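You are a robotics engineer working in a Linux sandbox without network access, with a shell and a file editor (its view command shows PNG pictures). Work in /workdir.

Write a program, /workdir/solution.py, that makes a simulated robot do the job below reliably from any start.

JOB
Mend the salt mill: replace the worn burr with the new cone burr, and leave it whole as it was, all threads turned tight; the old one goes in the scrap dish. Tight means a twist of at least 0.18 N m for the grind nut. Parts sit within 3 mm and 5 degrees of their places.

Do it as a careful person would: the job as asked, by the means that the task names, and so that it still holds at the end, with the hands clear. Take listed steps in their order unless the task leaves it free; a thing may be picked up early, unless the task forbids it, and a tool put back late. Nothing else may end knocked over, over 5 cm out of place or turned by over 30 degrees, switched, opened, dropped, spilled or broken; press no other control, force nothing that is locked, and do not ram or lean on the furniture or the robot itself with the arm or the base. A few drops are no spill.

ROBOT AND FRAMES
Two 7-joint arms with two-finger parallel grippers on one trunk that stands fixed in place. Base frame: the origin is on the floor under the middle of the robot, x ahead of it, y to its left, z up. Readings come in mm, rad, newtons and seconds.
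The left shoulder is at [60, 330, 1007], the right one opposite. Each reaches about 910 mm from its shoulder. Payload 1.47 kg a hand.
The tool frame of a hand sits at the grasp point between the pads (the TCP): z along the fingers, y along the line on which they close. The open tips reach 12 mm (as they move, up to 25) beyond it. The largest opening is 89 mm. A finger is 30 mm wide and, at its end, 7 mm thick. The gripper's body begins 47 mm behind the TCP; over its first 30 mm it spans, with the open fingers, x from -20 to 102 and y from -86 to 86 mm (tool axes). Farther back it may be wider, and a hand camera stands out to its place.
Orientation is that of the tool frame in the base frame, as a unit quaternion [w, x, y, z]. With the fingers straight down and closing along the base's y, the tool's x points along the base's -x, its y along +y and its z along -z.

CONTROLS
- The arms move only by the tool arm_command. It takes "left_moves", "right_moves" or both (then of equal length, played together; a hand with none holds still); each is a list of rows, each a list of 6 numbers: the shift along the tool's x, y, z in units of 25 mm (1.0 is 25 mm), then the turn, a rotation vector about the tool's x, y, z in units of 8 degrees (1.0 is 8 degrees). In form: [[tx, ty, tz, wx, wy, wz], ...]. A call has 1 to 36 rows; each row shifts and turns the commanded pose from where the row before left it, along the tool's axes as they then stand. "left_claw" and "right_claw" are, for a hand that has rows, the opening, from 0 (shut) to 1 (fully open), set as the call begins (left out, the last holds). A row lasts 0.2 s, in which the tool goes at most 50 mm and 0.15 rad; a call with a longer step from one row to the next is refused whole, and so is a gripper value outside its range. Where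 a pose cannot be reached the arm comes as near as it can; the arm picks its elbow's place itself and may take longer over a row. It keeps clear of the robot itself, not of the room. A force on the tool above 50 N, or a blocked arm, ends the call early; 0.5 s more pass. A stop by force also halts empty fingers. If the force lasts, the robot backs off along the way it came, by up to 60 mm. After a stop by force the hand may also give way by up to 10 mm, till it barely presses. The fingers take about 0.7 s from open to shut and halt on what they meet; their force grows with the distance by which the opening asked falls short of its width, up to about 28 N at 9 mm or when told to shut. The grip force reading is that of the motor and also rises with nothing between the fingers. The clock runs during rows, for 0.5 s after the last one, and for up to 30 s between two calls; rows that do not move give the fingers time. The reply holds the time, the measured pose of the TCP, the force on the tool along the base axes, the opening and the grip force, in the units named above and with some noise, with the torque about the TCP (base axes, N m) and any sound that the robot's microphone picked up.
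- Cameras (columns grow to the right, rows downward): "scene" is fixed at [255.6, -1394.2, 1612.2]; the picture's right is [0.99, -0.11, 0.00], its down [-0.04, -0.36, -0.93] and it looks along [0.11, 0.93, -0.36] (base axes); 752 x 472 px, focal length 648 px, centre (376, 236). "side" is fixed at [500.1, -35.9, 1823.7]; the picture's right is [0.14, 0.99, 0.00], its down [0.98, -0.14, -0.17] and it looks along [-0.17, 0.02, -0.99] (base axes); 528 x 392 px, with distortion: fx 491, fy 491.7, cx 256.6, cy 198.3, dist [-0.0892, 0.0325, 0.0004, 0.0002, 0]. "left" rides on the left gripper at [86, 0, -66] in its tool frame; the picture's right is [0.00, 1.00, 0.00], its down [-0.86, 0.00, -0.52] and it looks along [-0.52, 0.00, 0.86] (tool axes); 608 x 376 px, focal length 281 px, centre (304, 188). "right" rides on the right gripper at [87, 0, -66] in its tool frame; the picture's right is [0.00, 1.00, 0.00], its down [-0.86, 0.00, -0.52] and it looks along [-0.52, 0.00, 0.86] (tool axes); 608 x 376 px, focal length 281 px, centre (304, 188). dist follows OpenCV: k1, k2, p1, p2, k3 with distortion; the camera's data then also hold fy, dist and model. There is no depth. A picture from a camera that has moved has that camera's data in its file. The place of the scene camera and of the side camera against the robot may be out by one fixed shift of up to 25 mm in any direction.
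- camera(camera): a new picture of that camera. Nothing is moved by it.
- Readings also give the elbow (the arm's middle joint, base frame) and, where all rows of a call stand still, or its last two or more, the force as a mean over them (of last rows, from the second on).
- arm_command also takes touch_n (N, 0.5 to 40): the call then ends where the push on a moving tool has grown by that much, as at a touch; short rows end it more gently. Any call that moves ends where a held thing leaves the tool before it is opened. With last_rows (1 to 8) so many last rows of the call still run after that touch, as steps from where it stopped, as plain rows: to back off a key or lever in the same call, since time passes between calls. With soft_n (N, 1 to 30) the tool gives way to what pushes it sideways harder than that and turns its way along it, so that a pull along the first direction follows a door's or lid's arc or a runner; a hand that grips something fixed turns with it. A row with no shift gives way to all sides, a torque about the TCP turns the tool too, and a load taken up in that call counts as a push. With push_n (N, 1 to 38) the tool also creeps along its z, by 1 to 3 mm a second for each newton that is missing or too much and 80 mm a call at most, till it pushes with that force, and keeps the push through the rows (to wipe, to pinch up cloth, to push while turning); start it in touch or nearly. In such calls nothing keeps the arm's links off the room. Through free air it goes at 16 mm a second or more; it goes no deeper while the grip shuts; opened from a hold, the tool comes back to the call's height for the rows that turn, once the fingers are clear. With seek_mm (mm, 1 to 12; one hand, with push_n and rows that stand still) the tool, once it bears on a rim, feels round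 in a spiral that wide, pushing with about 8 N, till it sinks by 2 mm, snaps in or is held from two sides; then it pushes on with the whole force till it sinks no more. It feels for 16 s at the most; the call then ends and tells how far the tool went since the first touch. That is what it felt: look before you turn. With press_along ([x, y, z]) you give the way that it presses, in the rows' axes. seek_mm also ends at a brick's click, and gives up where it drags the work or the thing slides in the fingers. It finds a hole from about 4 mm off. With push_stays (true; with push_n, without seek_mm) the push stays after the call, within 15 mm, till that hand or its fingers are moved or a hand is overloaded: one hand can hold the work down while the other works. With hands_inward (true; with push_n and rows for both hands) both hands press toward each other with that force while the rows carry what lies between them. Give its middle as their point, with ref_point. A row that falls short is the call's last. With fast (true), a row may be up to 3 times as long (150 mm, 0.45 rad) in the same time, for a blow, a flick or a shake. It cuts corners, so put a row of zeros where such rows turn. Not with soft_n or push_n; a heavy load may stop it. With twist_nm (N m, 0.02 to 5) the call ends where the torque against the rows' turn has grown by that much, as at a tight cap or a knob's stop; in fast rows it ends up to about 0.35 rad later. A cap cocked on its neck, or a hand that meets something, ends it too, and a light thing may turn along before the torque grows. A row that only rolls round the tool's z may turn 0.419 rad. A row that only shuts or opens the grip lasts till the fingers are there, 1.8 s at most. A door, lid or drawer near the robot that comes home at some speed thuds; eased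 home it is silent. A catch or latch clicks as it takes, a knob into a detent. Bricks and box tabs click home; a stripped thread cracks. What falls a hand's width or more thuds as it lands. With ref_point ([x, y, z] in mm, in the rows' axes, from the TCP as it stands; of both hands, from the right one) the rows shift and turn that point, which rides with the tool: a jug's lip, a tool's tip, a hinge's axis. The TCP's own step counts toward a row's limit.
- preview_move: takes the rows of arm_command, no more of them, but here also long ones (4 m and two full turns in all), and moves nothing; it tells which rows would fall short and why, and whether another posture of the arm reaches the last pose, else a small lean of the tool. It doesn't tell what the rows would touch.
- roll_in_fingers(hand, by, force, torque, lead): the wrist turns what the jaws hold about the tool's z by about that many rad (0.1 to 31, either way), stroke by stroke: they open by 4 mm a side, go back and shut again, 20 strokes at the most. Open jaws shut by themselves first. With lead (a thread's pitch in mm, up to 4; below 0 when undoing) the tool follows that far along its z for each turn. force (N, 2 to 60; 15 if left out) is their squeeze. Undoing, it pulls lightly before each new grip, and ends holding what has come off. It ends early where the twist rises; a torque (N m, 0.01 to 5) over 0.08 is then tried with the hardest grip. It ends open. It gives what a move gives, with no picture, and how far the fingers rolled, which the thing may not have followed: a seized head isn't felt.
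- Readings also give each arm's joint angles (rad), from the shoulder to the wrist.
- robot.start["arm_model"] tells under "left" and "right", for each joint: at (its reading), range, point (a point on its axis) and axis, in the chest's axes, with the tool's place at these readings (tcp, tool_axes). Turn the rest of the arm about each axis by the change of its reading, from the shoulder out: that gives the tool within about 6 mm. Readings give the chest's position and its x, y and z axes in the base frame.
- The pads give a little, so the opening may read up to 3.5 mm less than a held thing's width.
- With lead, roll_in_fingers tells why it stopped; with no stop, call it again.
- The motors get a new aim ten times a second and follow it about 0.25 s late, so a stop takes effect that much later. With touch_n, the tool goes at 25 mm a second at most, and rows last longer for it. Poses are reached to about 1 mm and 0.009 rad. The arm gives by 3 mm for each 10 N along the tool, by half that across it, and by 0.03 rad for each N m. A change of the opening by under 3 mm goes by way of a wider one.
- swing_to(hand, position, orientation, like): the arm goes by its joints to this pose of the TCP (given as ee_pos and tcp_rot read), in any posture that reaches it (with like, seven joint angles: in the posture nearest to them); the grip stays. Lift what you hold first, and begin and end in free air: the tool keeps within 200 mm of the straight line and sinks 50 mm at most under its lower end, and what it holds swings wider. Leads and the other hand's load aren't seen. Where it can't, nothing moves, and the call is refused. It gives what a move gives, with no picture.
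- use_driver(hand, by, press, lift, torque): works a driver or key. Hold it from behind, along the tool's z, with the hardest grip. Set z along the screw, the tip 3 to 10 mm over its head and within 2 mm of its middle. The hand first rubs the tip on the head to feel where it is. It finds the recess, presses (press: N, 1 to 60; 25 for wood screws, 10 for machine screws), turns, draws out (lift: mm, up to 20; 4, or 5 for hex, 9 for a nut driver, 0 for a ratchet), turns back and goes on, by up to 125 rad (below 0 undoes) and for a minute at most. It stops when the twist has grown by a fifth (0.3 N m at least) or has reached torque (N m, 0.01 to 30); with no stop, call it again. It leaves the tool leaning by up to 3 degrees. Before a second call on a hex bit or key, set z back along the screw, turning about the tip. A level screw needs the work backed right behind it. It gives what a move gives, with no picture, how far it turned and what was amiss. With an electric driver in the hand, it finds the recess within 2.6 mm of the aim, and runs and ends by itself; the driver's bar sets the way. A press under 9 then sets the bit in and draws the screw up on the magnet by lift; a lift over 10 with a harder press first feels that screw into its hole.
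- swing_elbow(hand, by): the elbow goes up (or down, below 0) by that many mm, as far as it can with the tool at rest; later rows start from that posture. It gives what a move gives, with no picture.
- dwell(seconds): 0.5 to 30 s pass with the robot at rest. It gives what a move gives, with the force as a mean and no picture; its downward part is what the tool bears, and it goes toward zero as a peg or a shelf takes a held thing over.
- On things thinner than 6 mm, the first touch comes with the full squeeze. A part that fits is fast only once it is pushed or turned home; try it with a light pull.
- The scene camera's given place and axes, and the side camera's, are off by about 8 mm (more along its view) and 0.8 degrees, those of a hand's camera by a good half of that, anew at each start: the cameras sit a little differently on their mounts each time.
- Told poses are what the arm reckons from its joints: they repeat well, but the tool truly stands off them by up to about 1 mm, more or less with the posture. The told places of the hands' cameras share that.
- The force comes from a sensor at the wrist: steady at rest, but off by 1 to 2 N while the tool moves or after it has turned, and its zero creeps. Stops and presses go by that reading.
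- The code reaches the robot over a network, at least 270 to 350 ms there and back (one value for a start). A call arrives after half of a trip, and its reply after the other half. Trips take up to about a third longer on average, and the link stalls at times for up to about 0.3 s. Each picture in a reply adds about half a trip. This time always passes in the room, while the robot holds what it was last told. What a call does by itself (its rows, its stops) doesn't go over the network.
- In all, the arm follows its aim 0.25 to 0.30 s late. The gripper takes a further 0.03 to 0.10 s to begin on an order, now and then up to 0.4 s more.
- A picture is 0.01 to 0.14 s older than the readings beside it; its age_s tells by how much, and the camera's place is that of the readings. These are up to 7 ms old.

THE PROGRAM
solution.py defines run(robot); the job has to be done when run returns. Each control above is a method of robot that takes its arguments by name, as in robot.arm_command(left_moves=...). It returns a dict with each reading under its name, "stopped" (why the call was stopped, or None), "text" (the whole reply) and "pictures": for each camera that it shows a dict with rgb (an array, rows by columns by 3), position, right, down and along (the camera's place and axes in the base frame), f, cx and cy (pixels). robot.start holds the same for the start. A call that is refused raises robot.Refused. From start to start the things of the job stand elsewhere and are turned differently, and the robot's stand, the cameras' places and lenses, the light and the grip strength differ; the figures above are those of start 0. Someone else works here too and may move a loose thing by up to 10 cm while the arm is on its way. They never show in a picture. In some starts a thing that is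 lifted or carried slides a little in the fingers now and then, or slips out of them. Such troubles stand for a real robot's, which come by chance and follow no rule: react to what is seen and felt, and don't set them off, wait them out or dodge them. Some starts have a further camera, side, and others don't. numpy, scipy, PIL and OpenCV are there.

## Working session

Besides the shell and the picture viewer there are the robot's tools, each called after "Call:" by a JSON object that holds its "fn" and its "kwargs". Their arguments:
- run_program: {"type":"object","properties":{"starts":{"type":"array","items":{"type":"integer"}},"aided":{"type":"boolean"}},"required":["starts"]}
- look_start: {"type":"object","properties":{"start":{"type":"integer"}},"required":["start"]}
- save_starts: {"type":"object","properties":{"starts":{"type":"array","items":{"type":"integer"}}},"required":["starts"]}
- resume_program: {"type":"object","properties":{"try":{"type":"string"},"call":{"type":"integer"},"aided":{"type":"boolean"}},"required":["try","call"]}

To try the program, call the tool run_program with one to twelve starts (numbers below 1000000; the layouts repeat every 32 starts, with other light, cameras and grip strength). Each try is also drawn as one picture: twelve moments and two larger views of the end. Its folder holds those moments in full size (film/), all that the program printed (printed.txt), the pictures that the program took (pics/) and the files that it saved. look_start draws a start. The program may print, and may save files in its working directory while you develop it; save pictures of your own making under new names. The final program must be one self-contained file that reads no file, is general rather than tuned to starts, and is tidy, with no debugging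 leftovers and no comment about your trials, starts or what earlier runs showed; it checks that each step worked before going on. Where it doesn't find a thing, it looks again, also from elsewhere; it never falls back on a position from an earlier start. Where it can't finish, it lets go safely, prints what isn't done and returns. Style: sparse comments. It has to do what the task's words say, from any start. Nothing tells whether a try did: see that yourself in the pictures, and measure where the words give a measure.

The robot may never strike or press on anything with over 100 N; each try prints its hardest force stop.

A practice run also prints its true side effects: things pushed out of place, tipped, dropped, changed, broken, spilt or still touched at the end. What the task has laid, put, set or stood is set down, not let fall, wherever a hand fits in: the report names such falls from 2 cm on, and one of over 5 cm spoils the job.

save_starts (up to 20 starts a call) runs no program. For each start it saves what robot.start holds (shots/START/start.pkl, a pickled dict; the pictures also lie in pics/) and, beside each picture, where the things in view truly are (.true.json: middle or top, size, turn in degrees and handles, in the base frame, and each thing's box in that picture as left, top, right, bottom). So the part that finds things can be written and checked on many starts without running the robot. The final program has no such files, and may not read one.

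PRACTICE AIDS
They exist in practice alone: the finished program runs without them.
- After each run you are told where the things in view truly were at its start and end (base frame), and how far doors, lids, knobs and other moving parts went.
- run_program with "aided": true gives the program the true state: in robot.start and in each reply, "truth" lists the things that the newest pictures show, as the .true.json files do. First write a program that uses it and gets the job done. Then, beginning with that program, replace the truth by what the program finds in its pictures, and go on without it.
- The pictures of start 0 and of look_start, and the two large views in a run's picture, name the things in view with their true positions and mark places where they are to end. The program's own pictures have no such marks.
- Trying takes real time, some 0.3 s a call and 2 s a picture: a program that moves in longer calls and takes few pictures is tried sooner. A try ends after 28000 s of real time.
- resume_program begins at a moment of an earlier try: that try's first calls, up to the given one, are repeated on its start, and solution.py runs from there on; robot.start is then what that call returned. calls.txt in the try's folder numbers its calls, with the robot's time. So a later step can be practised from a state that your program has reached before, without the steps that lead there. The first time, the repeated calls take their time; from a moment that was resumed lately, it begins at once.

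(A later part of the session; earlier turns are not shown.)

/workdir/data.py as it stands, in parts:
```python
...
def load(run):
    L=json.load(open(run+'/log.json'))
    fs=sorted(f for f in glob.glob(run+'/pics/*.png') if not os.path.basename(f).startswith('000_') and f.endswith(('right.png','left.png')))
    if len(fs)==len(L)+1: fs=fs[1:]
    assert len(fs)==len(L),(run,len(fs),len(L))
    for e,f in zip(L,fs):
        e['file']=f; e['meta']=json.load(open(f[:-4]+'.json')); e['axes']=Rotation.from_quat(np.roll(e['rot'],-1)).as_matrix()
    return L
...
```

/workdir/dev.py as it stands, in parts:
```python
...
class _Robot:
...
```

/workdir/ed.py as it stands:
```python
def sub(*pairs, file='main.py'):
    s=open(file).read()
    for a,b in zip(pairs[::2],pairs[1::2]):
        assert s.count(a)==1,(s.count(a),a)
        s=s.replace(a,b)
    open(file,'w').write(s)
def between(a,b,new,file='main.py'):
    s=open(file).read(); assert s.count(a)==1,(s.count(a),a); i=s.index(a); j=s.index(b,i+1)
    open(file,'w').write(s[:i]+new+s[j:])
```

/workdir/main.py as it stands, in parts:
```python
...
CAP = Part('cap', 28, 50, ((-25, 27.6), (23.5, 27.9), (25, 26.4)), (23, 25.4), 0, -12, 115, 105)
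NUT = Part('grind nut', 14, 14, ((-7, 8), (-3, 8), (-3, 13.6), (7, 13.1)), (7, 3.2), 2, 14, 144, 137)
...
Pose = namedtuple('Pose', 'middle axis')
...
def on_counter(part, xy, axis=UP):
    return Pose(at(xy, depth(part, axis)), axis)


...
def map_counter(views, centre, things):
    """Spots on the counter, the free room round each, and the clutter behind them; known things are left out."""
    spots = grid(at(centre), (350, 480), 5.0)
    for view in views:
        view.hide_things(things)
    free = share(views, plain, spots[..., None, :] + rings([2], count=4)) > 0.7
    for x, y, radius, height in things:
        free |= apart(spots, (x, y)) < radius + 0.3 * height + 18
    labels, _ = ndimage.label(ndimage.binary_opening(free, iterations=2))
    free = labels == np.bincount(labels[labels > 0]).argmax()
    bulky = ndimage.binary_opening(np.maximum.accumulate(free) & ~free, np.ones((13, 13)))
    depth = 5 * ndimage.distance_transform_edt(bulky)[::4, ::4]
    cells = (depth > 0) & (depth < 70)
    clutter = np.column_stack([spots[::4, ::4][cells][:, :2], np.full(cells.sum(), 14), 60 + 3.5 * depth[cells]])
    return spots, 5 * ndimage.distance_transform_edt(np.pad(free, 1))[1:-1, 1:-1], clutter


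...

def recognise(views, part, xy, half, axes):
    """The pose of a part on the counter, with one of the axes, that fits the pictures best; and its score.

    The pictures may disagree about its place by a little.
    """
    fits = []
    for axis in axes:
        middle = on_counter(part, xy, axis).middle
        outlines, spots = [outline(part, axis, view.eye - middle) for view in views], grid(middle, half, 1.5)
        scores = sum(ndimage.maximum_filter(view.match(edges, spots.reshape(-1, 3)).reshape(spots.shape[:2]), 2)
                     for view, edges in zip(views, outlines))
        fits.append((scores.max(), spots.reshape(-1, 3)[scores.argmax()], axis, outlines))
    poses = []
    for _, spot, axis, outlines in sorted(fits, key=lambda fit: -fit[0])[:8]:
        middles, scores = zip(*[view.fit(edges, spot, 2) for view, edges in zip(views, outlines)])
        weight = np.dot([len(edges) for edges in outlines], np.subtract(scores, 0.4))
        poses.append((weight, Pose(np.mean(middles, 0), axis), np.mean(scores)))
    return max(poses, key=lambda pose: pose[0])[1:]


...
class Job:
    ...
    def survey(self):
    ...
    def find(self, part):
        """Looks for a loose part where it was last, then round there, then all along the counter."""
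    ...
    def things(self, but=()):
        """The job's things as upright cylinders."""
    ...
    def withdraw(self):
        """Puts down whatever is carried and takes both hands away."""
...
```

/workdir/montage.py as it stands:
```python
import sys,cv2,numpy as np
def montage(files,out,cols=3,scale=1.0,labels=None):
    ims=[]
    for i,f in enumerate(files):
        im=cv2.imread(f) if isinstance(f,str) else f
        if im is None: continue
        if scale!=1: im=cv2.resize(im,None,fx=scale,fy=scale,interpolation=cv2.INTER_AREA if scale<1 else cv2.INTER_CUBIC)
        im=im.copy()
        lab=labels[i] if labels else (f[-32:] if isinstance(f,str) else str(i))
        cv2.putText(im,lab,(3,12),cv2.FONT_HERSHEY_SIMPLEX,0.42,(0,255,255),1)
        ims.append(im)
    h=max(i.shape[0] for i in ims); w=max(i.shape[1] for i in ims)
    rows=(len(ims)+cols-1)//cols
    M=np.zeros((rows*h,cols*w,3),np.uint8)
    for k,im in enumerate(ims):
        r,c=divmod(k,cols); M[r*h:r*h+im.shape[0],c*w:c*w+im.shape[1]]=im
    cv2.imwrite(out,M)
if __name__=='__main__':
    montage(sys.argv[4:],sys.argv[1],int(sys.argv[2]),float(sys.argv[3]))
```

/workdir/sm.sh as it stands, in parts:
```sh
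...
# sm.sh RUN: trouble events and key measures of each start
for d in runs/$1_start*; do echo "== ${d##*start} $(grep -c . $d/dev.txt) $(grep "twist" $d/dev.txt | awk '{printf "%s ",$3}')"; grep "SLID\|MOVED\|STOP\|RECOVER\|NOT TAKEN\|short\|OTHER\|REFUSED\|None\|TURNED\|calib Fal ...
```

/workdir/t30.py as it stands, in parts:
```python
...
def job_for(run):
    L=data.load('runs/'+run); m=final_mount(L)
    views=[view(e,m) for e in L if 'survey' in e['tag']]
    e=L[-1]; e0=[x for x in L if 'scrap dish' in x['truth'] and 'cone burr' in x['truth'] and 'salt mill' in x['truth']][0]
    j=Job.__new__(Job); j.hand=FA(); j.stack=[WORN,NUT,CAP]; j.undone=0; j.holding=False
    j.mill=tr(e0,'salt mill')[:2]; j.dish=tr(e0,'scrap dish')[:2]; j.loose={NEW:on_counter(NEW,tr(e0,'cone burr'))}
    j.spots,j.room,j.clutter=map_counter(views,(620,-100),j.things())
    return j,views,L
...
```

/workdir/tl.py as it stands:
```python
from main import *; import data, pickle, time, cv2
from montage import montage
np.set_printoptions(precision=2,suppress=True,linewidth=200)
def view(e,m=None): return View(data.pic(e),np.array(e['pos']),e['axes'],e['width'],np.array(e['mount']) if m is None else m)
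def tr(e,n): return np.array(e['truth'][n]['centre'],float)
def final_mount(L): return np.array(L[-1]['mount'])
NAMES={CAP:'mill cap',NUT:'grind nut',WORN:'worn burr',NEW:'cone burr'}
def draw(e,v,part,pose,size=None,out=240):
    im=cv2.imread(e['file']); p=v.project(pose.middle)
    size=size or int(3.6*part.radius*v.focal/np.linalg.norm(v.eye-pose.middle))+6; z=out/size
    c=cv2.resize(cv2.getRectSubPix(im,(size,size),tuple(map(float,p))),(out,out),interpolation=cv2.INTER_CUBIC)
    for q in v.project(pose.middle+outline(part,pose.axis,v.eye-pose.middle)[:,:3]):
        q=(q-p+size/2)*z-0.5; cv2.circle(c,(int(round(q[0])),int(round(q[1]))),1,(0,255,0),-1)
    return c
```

View /workdir/v/maps.png

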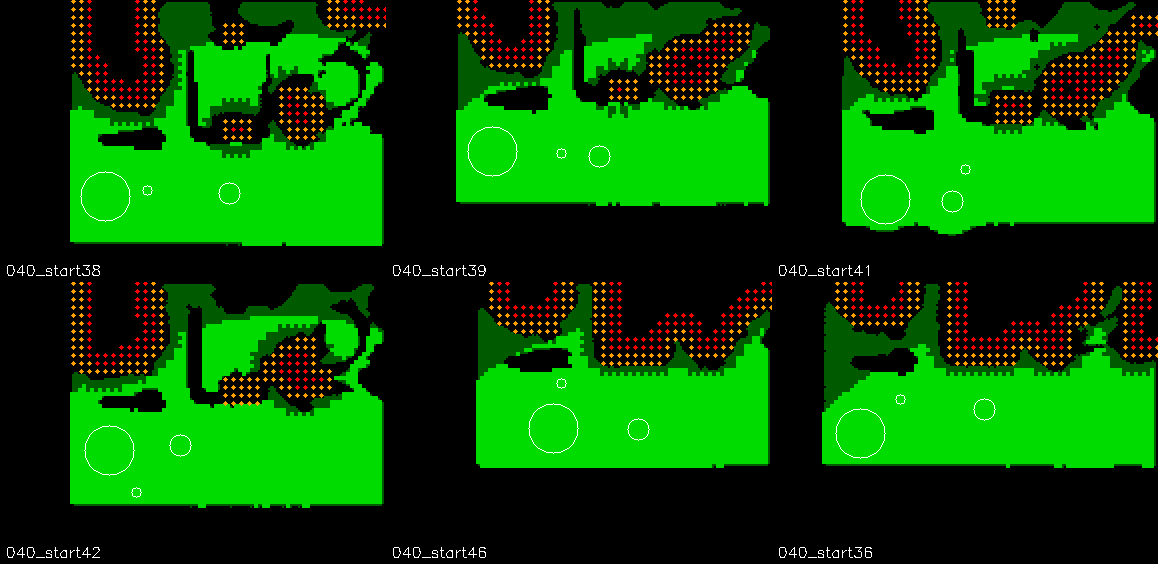

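```bash
cd /workdir && python - <<'E'
from ed import *
sub('''    bulky = ndimage.binary_opening(np.maximum.accumulate(free) & ~free, np.ones((13, 13)))
    depth = 5 * ndimage.distance_transform_edt(bulky)[::4, ::4]
    cells = (depth > 0) & (depth < 70)
    clutter = np.column_stack([spots[::4, ::4][cells][:, :2], np.full(cells.sum(), 14), 60 + 3.5 * depth[cells]])
''','''    taken = np.maximum.accumulate(free) & ~free
    inset = 5 * ndimage.distance_transform_edt(ndimage.binary_opening(taken, np.ones((13, 13))))[::4, ::4]
    cells = (inset > 0) & (inset < 70)
    clutter = np.column_stack([spots[::4, ::4][cells][:, :2], np.full(cells.sum(), 14), 60 + 3.5 * inset[cells]])
    # What looks plain behind something else may be the top of that thing.
    free &= np.cumsum(taken, axis=0) < 3
''')
E
cat > t33.py <<'E'
from t30 import *
from multiprocessing import Pool
import os
def one(run):
    try: j,views,L=job_for(run)
    except Exception as e: return np.zeros((141,193,3),np.uint8)
    im=np.zeros(j.room.shape+(3,),np.uint8); im[...,1]=np.where(j.room>0,60+1.5*np.minimum(j.room,100),0)
    px=lambda x,y:(int((y-j.spots[0,0,1])/5),int((x-j.spots[0,0,0])/5))
    for x,y,r,h in j.clutter: cv2.circle(im,px(x,y),1,(0,0,255) if h>170 else (0,160,255),-1)
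    for x,y,r,h in j.things(): cv2.circle(im,px(x,y),int(r/5),(255,255,255),1)
    im=cv2.flip(im,-1); cv2.putText(im,run,(5,138),0,0.35,(255,255,255)); return im
runs=[os.path.basename(r) for p in ('034','038','040') for r in sorted(glob.glob(f'runs/{p}_*'))]
ims=Pool(4).map(one,runs)
cv2.imwrite('v/maps.png',np.vstack([np.hstack(ims[i:i+6]) for i in range(0,len(ims),6)]))
E
python t33.py
```

```text
(no output)
```

View /workdir/v/maps.png

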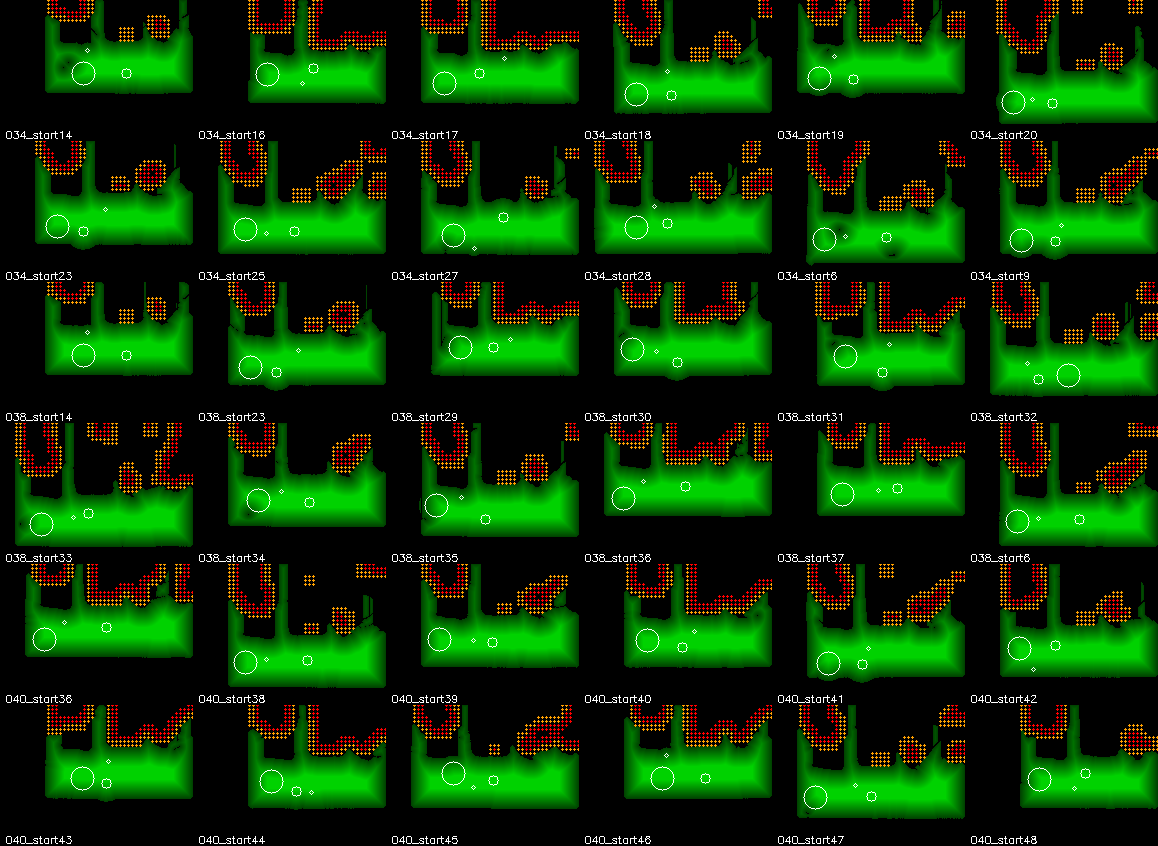

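```bash
cd /workdir && python - <<'E'
from ed import *
sub('''    free &= np.cumsum(taken, axis=0) < 3
''','''    free &= ~np.maximum.accumulate(ndimage.binary_opening(taken, np.ones((2, 9))))
''')
E
python t33.py; cat main.py dev.py > solution.py
```

```text
(no output)
```

View /workdir/v/maps.png

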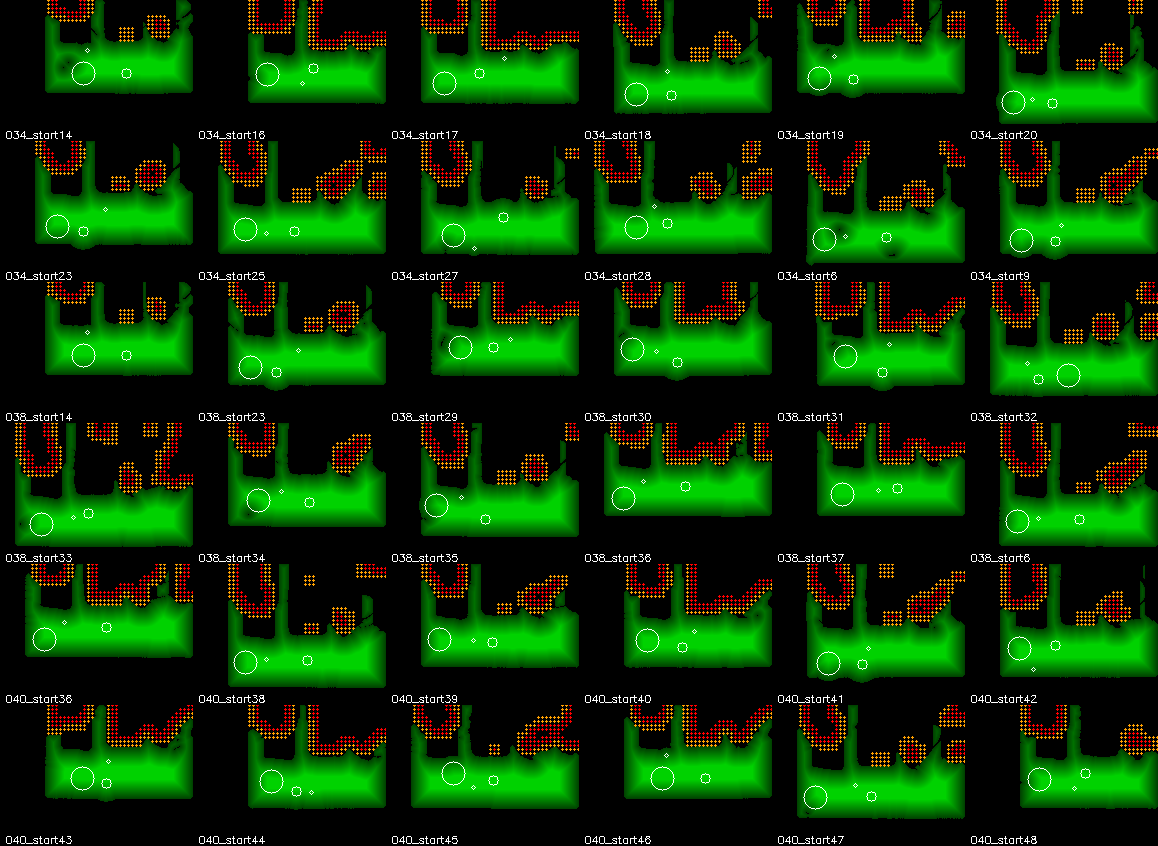

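```bash
cd /workdir && cat main.py dev.py > solution.py && cat >> solution.py <<'E'

def run(robot):
    job = Job(_Robot(robot))
    job.survey()
    for part, shift in ((NUT, (0, -250)), (CAP, (60, -130))):
        job.loose[part] = on_counter(part, job.mill + shift)
        try:
            print('FALSE FIND', part.name, job.find(part))
        except Stuck as e:
            print(e)
        del job.loose[part]
    job.withdraw()
E
```

```text
(no output)
```

Call:
{"fn": "run_program", "kwargs": {"starts": [70,65,58,41], "aided": true}}

```text
start 70: the program ran to its end; ended at 328 s after 145 calls; force stops 0; side effects: none; picture: runs/043_start70/film.png
truly, at the start (base frame, mm): salt mill middle [491.0, -188.0, 962.0], turned -45.0 degrees; cone burr middle [499.0, 15.0, 903.0], turned 9.0 degrees; mill cap middle [491.0, -188.0, 1020.0], turned -45.0 degrees; scrap top [483.0, 121.0, 894.0], turned -102.0 degrees; scrap dish middle [483.0, 121.0, 900.0], turned -102.0 degrees
truly, at the end (base frame, mm): salt mill middle [491.0, -188.0, 962.0], turned -45.0 degrees; cone burr middle [499.0, 15.0, 903.0], turned 9.0 degrees; mill cap middle [491.0, -188.0, 1020.0], turned -45.0 degrees; scrap top [483.0, 121.0, 894.0], turned -102.0 degrees; kitchen scale tare button middle [654.0, -245.0, 909.0], slid to -0.0 (shut 0.0, open 2.0); cereal bowl middle [690.0, -380.0, 921.0], turned -90.0 degrees; scrap dish middle [483.0, 121.0, 900.0], turned -102.0 degrees
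truly, parts that move: kettle switch turns from 0 (shut) to 14 (open) degrees: 0 at the start, 0 to 0 on the way, 0 at the end; kettle lid turns from 0 (shut) to 82 (open) degrees: -0 at the start, -0 to -0 on the way, -0 at the end; kitchen scale tare button slides from 0 (shut) to 2 (open) mm: -0 at the start, -0 to -0 on the way, -0 at the end; cutlery drawer slides from 0 (shut) to 420 (open) mm: 0 at the start, 0 to 0 on the way, 0 at the end
the grind nut was not found on the counter
the cap was not found on the counter

start 65: the program ran to its end; ended at 318 s after 142 calls; force stops 0; side effects: none; picture: runs/043_start65/film.png
truly, at the start (base frame, mm): salt mill middle [522.0, -60.0, 962.0], turned -100.0 degrees; cone burr middle [502.0, 16.0, 903.0], turned -121.0 degrees; mill cap middle [522.0, -60.0, 1020.0], turned -100.0 degrees; scrap top [465.0, 178.0, 894.0], turned 129.0 degrees; scrap dish middle [465.0, 178.0, 900.0], turned 129.0 degrees; teaspoon middle [620.0, 150.0, 897.0], turned -90.0 degrees; kitchen scale tare button middle [654.0, -145.0, 909.0], slid to -0.0 (shut 0.0, open 2.0); kettle switch middle [713.0, 113.0, 928.0], turned to 0.0 degrees (shut 0.0, open 14.0)
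truly, at the end (base frame, mm): salt mill middle [522.0, -60.0, 962.0], turned -100.0 degrees; cone burr middle [502.0, 16.0, 903.0], turned -121.0 degrees; mill cap middle [522.0, -60.0, 1020.0], turned -100.0 degrees; scrap top [465.0, 178.0, 894.0], turned 129.0 degrees; scrap dish middle [465.0, 178.0, 900.0], turned 129.0 degrees; cereal bowl middle [690.0, -280.0, 921.0], turned -90.0 degrees; kitchen scale tare button middle [654.0, -145.0, 909.0], slid to -0.0 (shut 0.0, open 2.0)
truly, parts that move: kitchen scale tare button slides from 0 (shut) to 2 (open) mm: -0 at the start, -0 to -0 on the way, -0 at the end; kettle switch turns from 0 (shut) to 14 (open) degrees: 0 at the start, 0 to 0 on the way, 0 at the end; kettle lid turns from 0 (shut) to 82 (open) degrees: -0 at the start, -0 to -0 on the way, -0 at the end
the grind nut was not found on the counter
the cap was not found on the counter

start 58: the program ran to its end; ended at 315 s after 150 calls; force stops 0; side effects: none; picture: runs/043_start58/film.png
truly, at the start (base frame, mm): salt mill middle [543.0, -205.0, 962.0], turned -40.0 degrees; cone burr middle [421.0, -144.0, 903.0], turned 79.0 degrees; mill cap middle [543.0, -205.0, 1020.0], turned -40.0 degrees; scrap top [471.0, 29.0, 894.0], turned -115.0 degrees; scrap dish middle [471.0, 29.0, 900.0], turned -115.0 degrees; teaspoon middle [620.0, -50.0, 897.0], turned -90.0 degrees; kettle lid middle [811.0, -36.0, 1105.0], turned to -0.0 degrees (shut 0.0, open 82.0)
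truly, at the end (base frame, mm): salt mill middle [543.0, -205.0, 962.0], turned -40.0 degrees; cone burr middle [421.0, -144.0, 903.0], turned 79.0 degrees; mill cap middle [543.0, -205.0, 1020.0], turned -40.0 degrees; scrap top [471.0, 29.0, 894.0], turned -115.0 degrees; kitchen scale tare button middle [654.0, -345.0, 909.0], slid to -0.0 (shut 0.0, open 2.0); cereal bowl middle [690.0, -480.0, 921.0], turned -90.0 degrees; kitchen scale middle [740.0, -290.0, 899.0], turned -90.0 degrees; teaspoon middle [620.0, -50.0, 897.0], turned -90.0 degrees
truly, parts that move: kettle lid turns from 0 (shut) to 82 (open) degrees: -0 at the start, -0 to -0 on the way, -0 at the end; kettle switch turns from 0 (shut) to 14 (open) degrees: 0 at the start, 0 to 0 on the way, 0 at the end; kitchen scale tare button slides from 0 (shut) to 2 (open) mm: -0 at the start, -0 to -0 on the way, -0 at the end
the grind nut was not found on the counter
the cap was not found on the counter

start 41: the program ran to its end; ended at 332 s after 149 calls; force stops 0; side effects: none; picture: runs/043_start41/film.png
truly, at the start (base frame, mm): salt mill middle [472.0, -67.0, 962.0], turned -108.0 degrees; cone burr middle [552.0, -99.0, 903.0], turned -114.0 degrees; mill cap middle [472.0, -67.0, 1020.0], turned -108.0 degrees; scrap top [475.0, 100.0, 894.0], turned -95.0 degrees; scrap dish middle [475.0, 100.0, 900.0], turned -95.0 degrees
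truly, at the end (base frame, mm): salt mill middle [472.0, -67.0, 962.0], turned -108.0 degrees; cone burr middle [552.0, -99.0, 903.0], turned -114.0 degrees; mill cap middle [472.0, -67.0, 1020.0], turned -108.0 degrees; scrap top [475.0, 100.0, 894.0], turned -95.0 degrees; scrap dish middle [475.0, 100.0, 900.0], turned -95.0 degrees; kitchen scale tare button middle [704.0, -245.0, 909.0], slid to -0.0 (shut 0.0, open 2.0); cereal bowl middle [740.0, -380.0, 921.0], turned -90.0 degrees
truly, parts that move: kettle switch turns from 0 (shut) to 14 (open) degrees: 0 at the start, 0 to 0 on the way, 0 at the end; kettle lid turns from 0 (shut) to 82 (open) degrees: -0 at the start, -0 to -0 on the way, -0 at the end; kitchen scale tare button slides from 0 (shut) to 2 (open) mm: -0 at the start, -0 to -0 on the way, -0 at the end; cutlery drawer slides from 0 (shut) to 420 (open) mm: 0 at the start, 0 to 0 on the way, 0 at the end
FALSE FIND grind nut Pose(middle=array([ 885.6, -496.7,  903.6]), axis=array([-1.,  0.,  0.]))
the cap was not found on the counter
```

```bash
cd /workdir && for s in 41 70 65 58; do echo == $s; grep -E "examine|recognise" runs/043_start$s/dev.txt | sed 's/array//g; s/  */ /g' | sed "s/true.*//; s/ err.*//; s/\[ /[/g" | awk '{printf "%s; ", $0}' | sed 's/grind nut/nut/g; s/\.[0-9]\b//g; s/examine/ex/g; s/recognise/rec/g' | cut -c1-1300; echo; done; python - <<'E'
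from tl import *
L=data.load('runs/043_start41')
es=[e for e in L if 'look_from_two_sides' in e['tag'] and e['pos'][0]>780][:4]
ims=[]
for e in es:
    v=view(e); ims.append(draw(e,v,NUT,Pose(np.array([885.6,-496.7,903.6]),np.array([-1.,0,0])),size=160,out=300))
cv2.imwrite('v/ff.png',np.hstack(ims))
E
```

```text
== 41
[64] rec 259 0.25 nut [493 -330 903] [0 -0 0. ]; [64] ex [471 -316] nut None ; [88] rec 260 0.45 nut [484 -38 903] [0 0 0. ]; [88] ex [465. -20.] nut None ; [96] rec 260 0.37 nut [495 -50 903] [-1. -0 0. ]; [96] ex [505. -30.] nut None ; [104] rec 261 0.67 nut [551. -94 897. ] [0. 0. 1.]; [104] ex [555. -80.] nut None ; [113] rec 261 0.49 nut [489 41 903] [0. 1. 0.]; [127] rec 143 0.27 nut [490 47 903] [0 1. 0. ]; [127] ex [510. 25.] nut None ; [172] rec 276 0.66 nut [804 -470 903] [-0 0 0. ]; [181] rec 278 0.56 nut [814 -459 903] [-0 0 0. ]; [181] ex [785. -490.] nut None ; [190] rec 260 0.58 nut [510 56 903] [-0 0 0. ]; [204] rec 142 0.47 nut [506. 55 903] [-0 1. 0. ]; [204] ex [495. 35.] nut None ; [226] rec 282 0 nut [879 -490 903] [1. -0 0. ]; [236] rec 288 0.63 nut [885 -496 903] [-1. 0. 0.]; [236] ex [860. -510.] nut [885 -496 903] [-1. 0. 0.]; [245] rec 260 0 cap [550 -211 915. ] [0. 0. 1.]; [245] ex [531 -196] cap None ; [273] rec 260 0.31 cap [467. -41. 917] [1. 0 0. ]; [273] ex [485. -20.] cap None ; [285] rec 261 0.22 cap [561 -79 917] [0 -0 0. ]; [285] ex [550. -95.] cap None ; 

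== 70
[63] rec 263 0.28 nut [511 -427 903] [-0 0 0. ]; [63] ex [491 -436] nut None ; [85] rec 263 0.41 nut [513 -177 903] [1. 0. 0.]; [85] ex [530. -155.] nut None ; [93] rec 263 0.64 nut [498 19 897. ] [0. 0. 1.]; [93] ex [480. 40.] nut None ; [102] rec 263 0 nut [499 -165 903] [-0 -0 0. ]; [102] ex [480. -145.] nut None ; [113] rec 262 0.16 nut [427 -206. 897. ] [0. 0. 1.]; [113] ex [415. -225.] nut None ; [134] rec 262 0.48 nut [508 30 903] [0 0 0. ]; [134] ex [515. 45.] nut None ; [142] rec 263 0 nut [435 89 903] [0 0 0. ]; [157] rec 145 0.56 nut [433 95. 903] [1. 0. 0.]; [157] ex [420. 95.] nut None ; [166] rec 263 0.51 nut [477 -217 903] [0 0 0. ]; [166] ex [485. -225.] nut None ; [203] rec 296 0.13 nut [692 118 903] [1. 0 0. ]; [203] ex [670. 140.] nut None ; [212] rec 264 0.14 cap [567 -322 915. ] [0. 0. 1.]; [212] ex [551 -316] cap None ; [241] rec 261 0.28 cap [435 -214 917] [-0 -0 0. ]; [241] ex [430. -215.] cap None ; [253] rec 262 0.27 cap [498 32 917] [1. -0 0. ]; [253] ex [495. 40.] cap None ; [265] rec 263 0.36 cap [499 -156 917] [0 -0 0. ]; [265] ex [515. -145.] cap None ; [288] rec 263 0.32 cap [476 -164 917] [0 0 0. ]; [288] ex [470. -150.] cap None ; 

== 65
[63] rec 263 0.32 nut [545 -320 897. ] [0. 0. 1.]; [63] ex [521 -310. ] nut None ; [86] rec 264 0.42 nut [507 -29 903] [-0 0 0. ]; [86] ex [525. -10.] nut None ; [97] rec 285 0.71 nut [458 236 903] [-0 0 0. ]; [107] rec 244 0.49 nut [457 236 903] [-0 0 0. ]; [107] ex [480. 260.] nut None ; [114] rec 264 0.44 nut [527 -82 903] [-0 1. 0. ]; [114] ex [545. -100.] nut None ; [125] rec 264 0.39 nut [484 21 903] [-0 0 0. ]; [125] ex [475. 25.] nut None ; [146] rec 264 0.31 nut [619 -331 903] [1. 0 0. ]; [146] ex [615. -350.] nut None ; [174] rec 264 0.49 nut [470 119 903] [0 -0 0. ]; [189] rec 147 0.53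 nut [460 123. 903] [0 1. 0. ]; [189] ex [450. 100.] nut None ; [209] rec 282 0.62 nut [758 -366 903] [0 0 0. ]; [219] rec 283 0 nut [764 -368 903] [-1. 0. 0.]; [219] ex [780. -385.] nut None ; [226] rec 264 0.26 cap [602 -166 917] [-1. 0 0. ]; [226] ex [581 -190. ] cap None ; [256] rec 266 0.39 cap [525 -33 917] [1. -0 0. ]; [256] ex [545. -15.] cap None ; [270] rec 284 0.23 cap [474 221 917] [-0 -0 0. ]; [270] ex [480. 245.] cap None ; 

== 58
[62] rec 263 0.24 nut [563 -471 897. ] [0. 0. 1.]; [62] ex [543 -455] nut None ; [85] rec 264 0.47 nut [565 -202 903] [-1. 0. 0.]; [85] ex [580. -180.] nut None ; [92] rec 265 0.59 nut [420 -140 897. ] [0. 0. 1.]; [92] ex [425. -120.] nut None ; [101] rec 263 0 nut [516 -184. 903] [-0 0 0. ]; [110] rec 265 0.43 nut [512 -180 903] [-0. -1. 0.]; [110] ex [500. -195.] nut None ; [116] rec 263 0.57 nut [419 6 903] [0 0 0. ]; [130] rec 146 0.54 nut [417 12 903] [1. 0. 0.]; [130] ex [400. 20.] nut None ; [149] rec 265 0.46 nut [520 -179 903] [-0 0 0. ]; [157] rec 264 0.36 nut [510 -190 903] [1. -0 0. ]; [157] ex [525. -170.] nut None ; [193] rec 264 0 cap [603 -326 917] [-1. 0. 0.]; [210] rec 174 0.32 cap [602 -317 917] [-1. -0 0. ]; [210] ex [603 -335] cap None ; [232] rec 264 0.45 cap [546 -191 917] [1. -0 0. ]; [232] ex [565. -170.] cap None ; [243] rec 264 0.39 cap [535 -196 917] [0 0 0. ]; [243] ex [515. -180.] cap None ; [266] rec 264 0.35 cap [552 -186 917] [-0 0 0. ]; [266] ex [545. -165.] cap None ; [278] rec 264 0.25 cap [427. -143 915. ] [-0. -0. -1.]; [278] ex [420. -140.] cap None ; 
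```

View /workdir/v/ff.png

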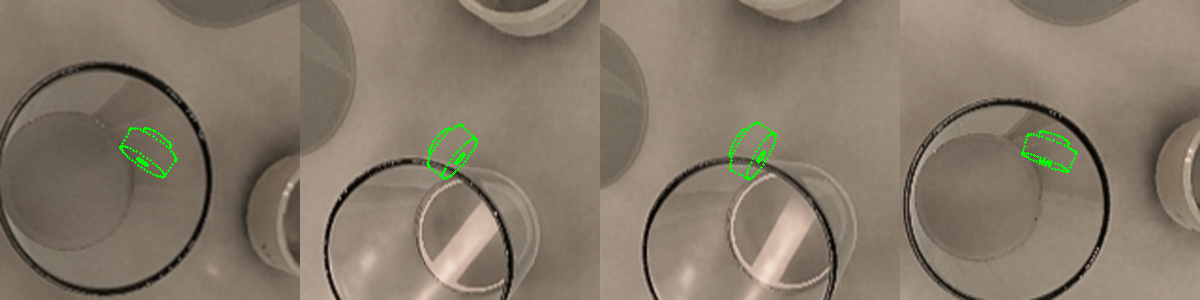

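```bash
cd /workdir && python - <<'E'
from ed import *
sub('''    # What looks plain behind something else may be the top of that thing.
    free &= ~np.maximum.accumulate(ndimage.binary_opening(taken, np.ones((2, 9))))
''','''    # What looks plain behind or between other things may be white or clear clutter.
    free &= ~np.maximum.accumulate(ndimage.binary_opening(taken, np.ones((2, 9))))
    free[free.sum(1) < 0.2 * free.sum(1).max()] = False
''')
E
python t33.py
```

```text
(no output)
```

View /workdir/v/maps.png

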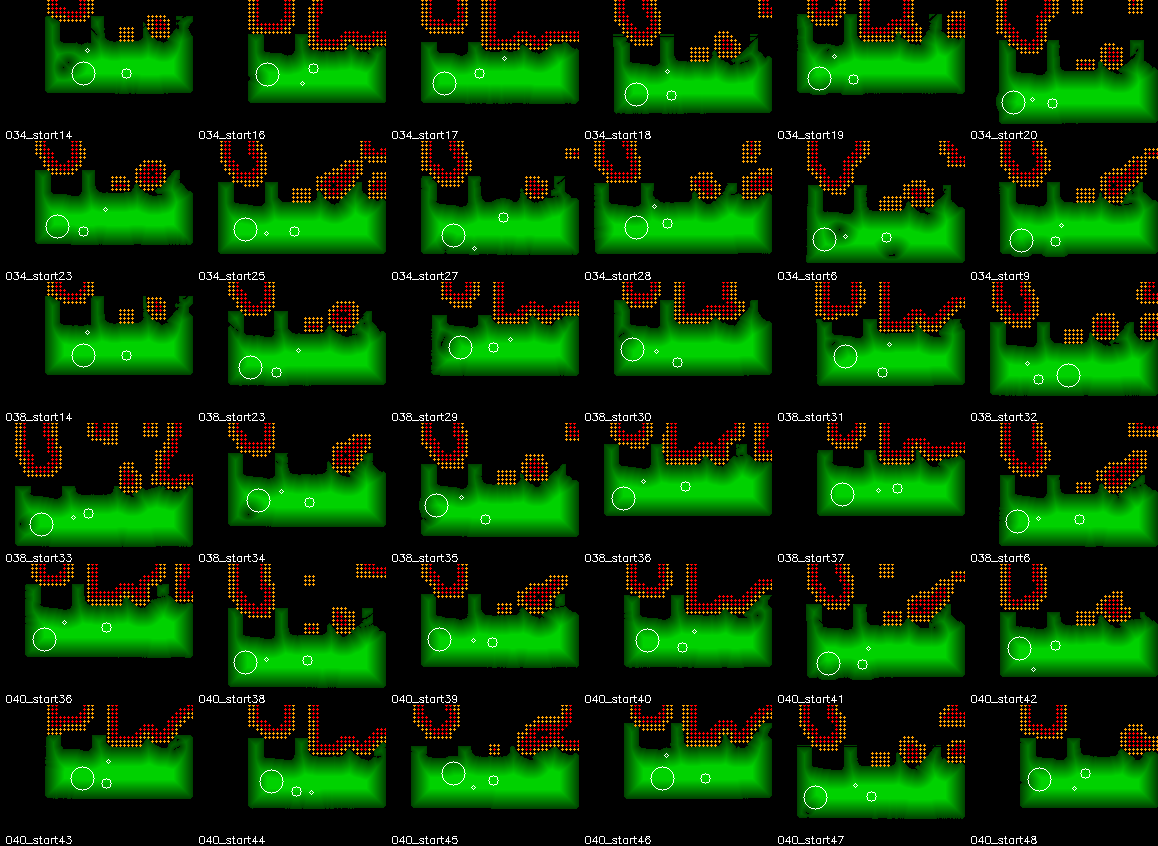

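```bash
cd /workdir && awk 'length>120' main.py; cp main.py main_v5.py && cp main.py solution.py && python -c "import solution" && diff main_v4.py solution.py
```

```text
336,339c336,342
<     bulky = ndimage.binary_opening(np.maximum.accumulate(free) & ~free, np.ones((13, 13)))
<     depth = 5 * ndimage.distance_transform_edt(bulky)[::4, ::4]
<     cells = (depth > 0) & (depth < 70)
<     clutter = np.column_stack([spots[::4, ::4][cells][:, :2], np.full(cells.sum(), 14), 60 + 3.5 * depth[cells]])
---
>     taken = np.maximum.accumulate(free) & ~free
>     inset = 5 * ndimage.distance_transform_edt(ndimage.binary_opening(taken, np.ones((13, 13))))[::4, ::4]
>     cells = (inset > 0) & (inset < 70)
>     clutter = np.column_stack([spots[::4, ::4][cells][:, :2], np.full(cells.sum(), 14), 60 + 3.5 * inset[cells]])
>     # What looks plain behind or between other things may be white or clear clutter.
>     free &= ~np.maximum.accumulate(ndimage.binary_opening(taken, np.ones((2, 9))))
>     free[free.sum(1) < 0.2 * free.sum(1).max()] = False
736c739,740
<             for spot in islice((spot for spot in strays if apart(tried, spot).min() > 15), 4):
---
>             fresh = (spot for spot in strays if apart(tried, spot).min() > 15 and self.approachable(part, spot))
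>             for spot in islice(fresh, 4):
769a774,779
> 
>     def approachable(self, part, xy):
>         """Whether a part at a place would be within reach, with room for the fingers to turn round over it."""
>         sweep = at(xy, CRUISE - FINGERTIP) + rings([0, part.radius + 45])
>         return (self.hand.slack(at(xy, part.height), tool_axes(self.hand.bearing(xy), max(LEANS))) > 5
>                 and clearance(sweep, np.vstack([self.things(), self.clutter])) > 0)
```

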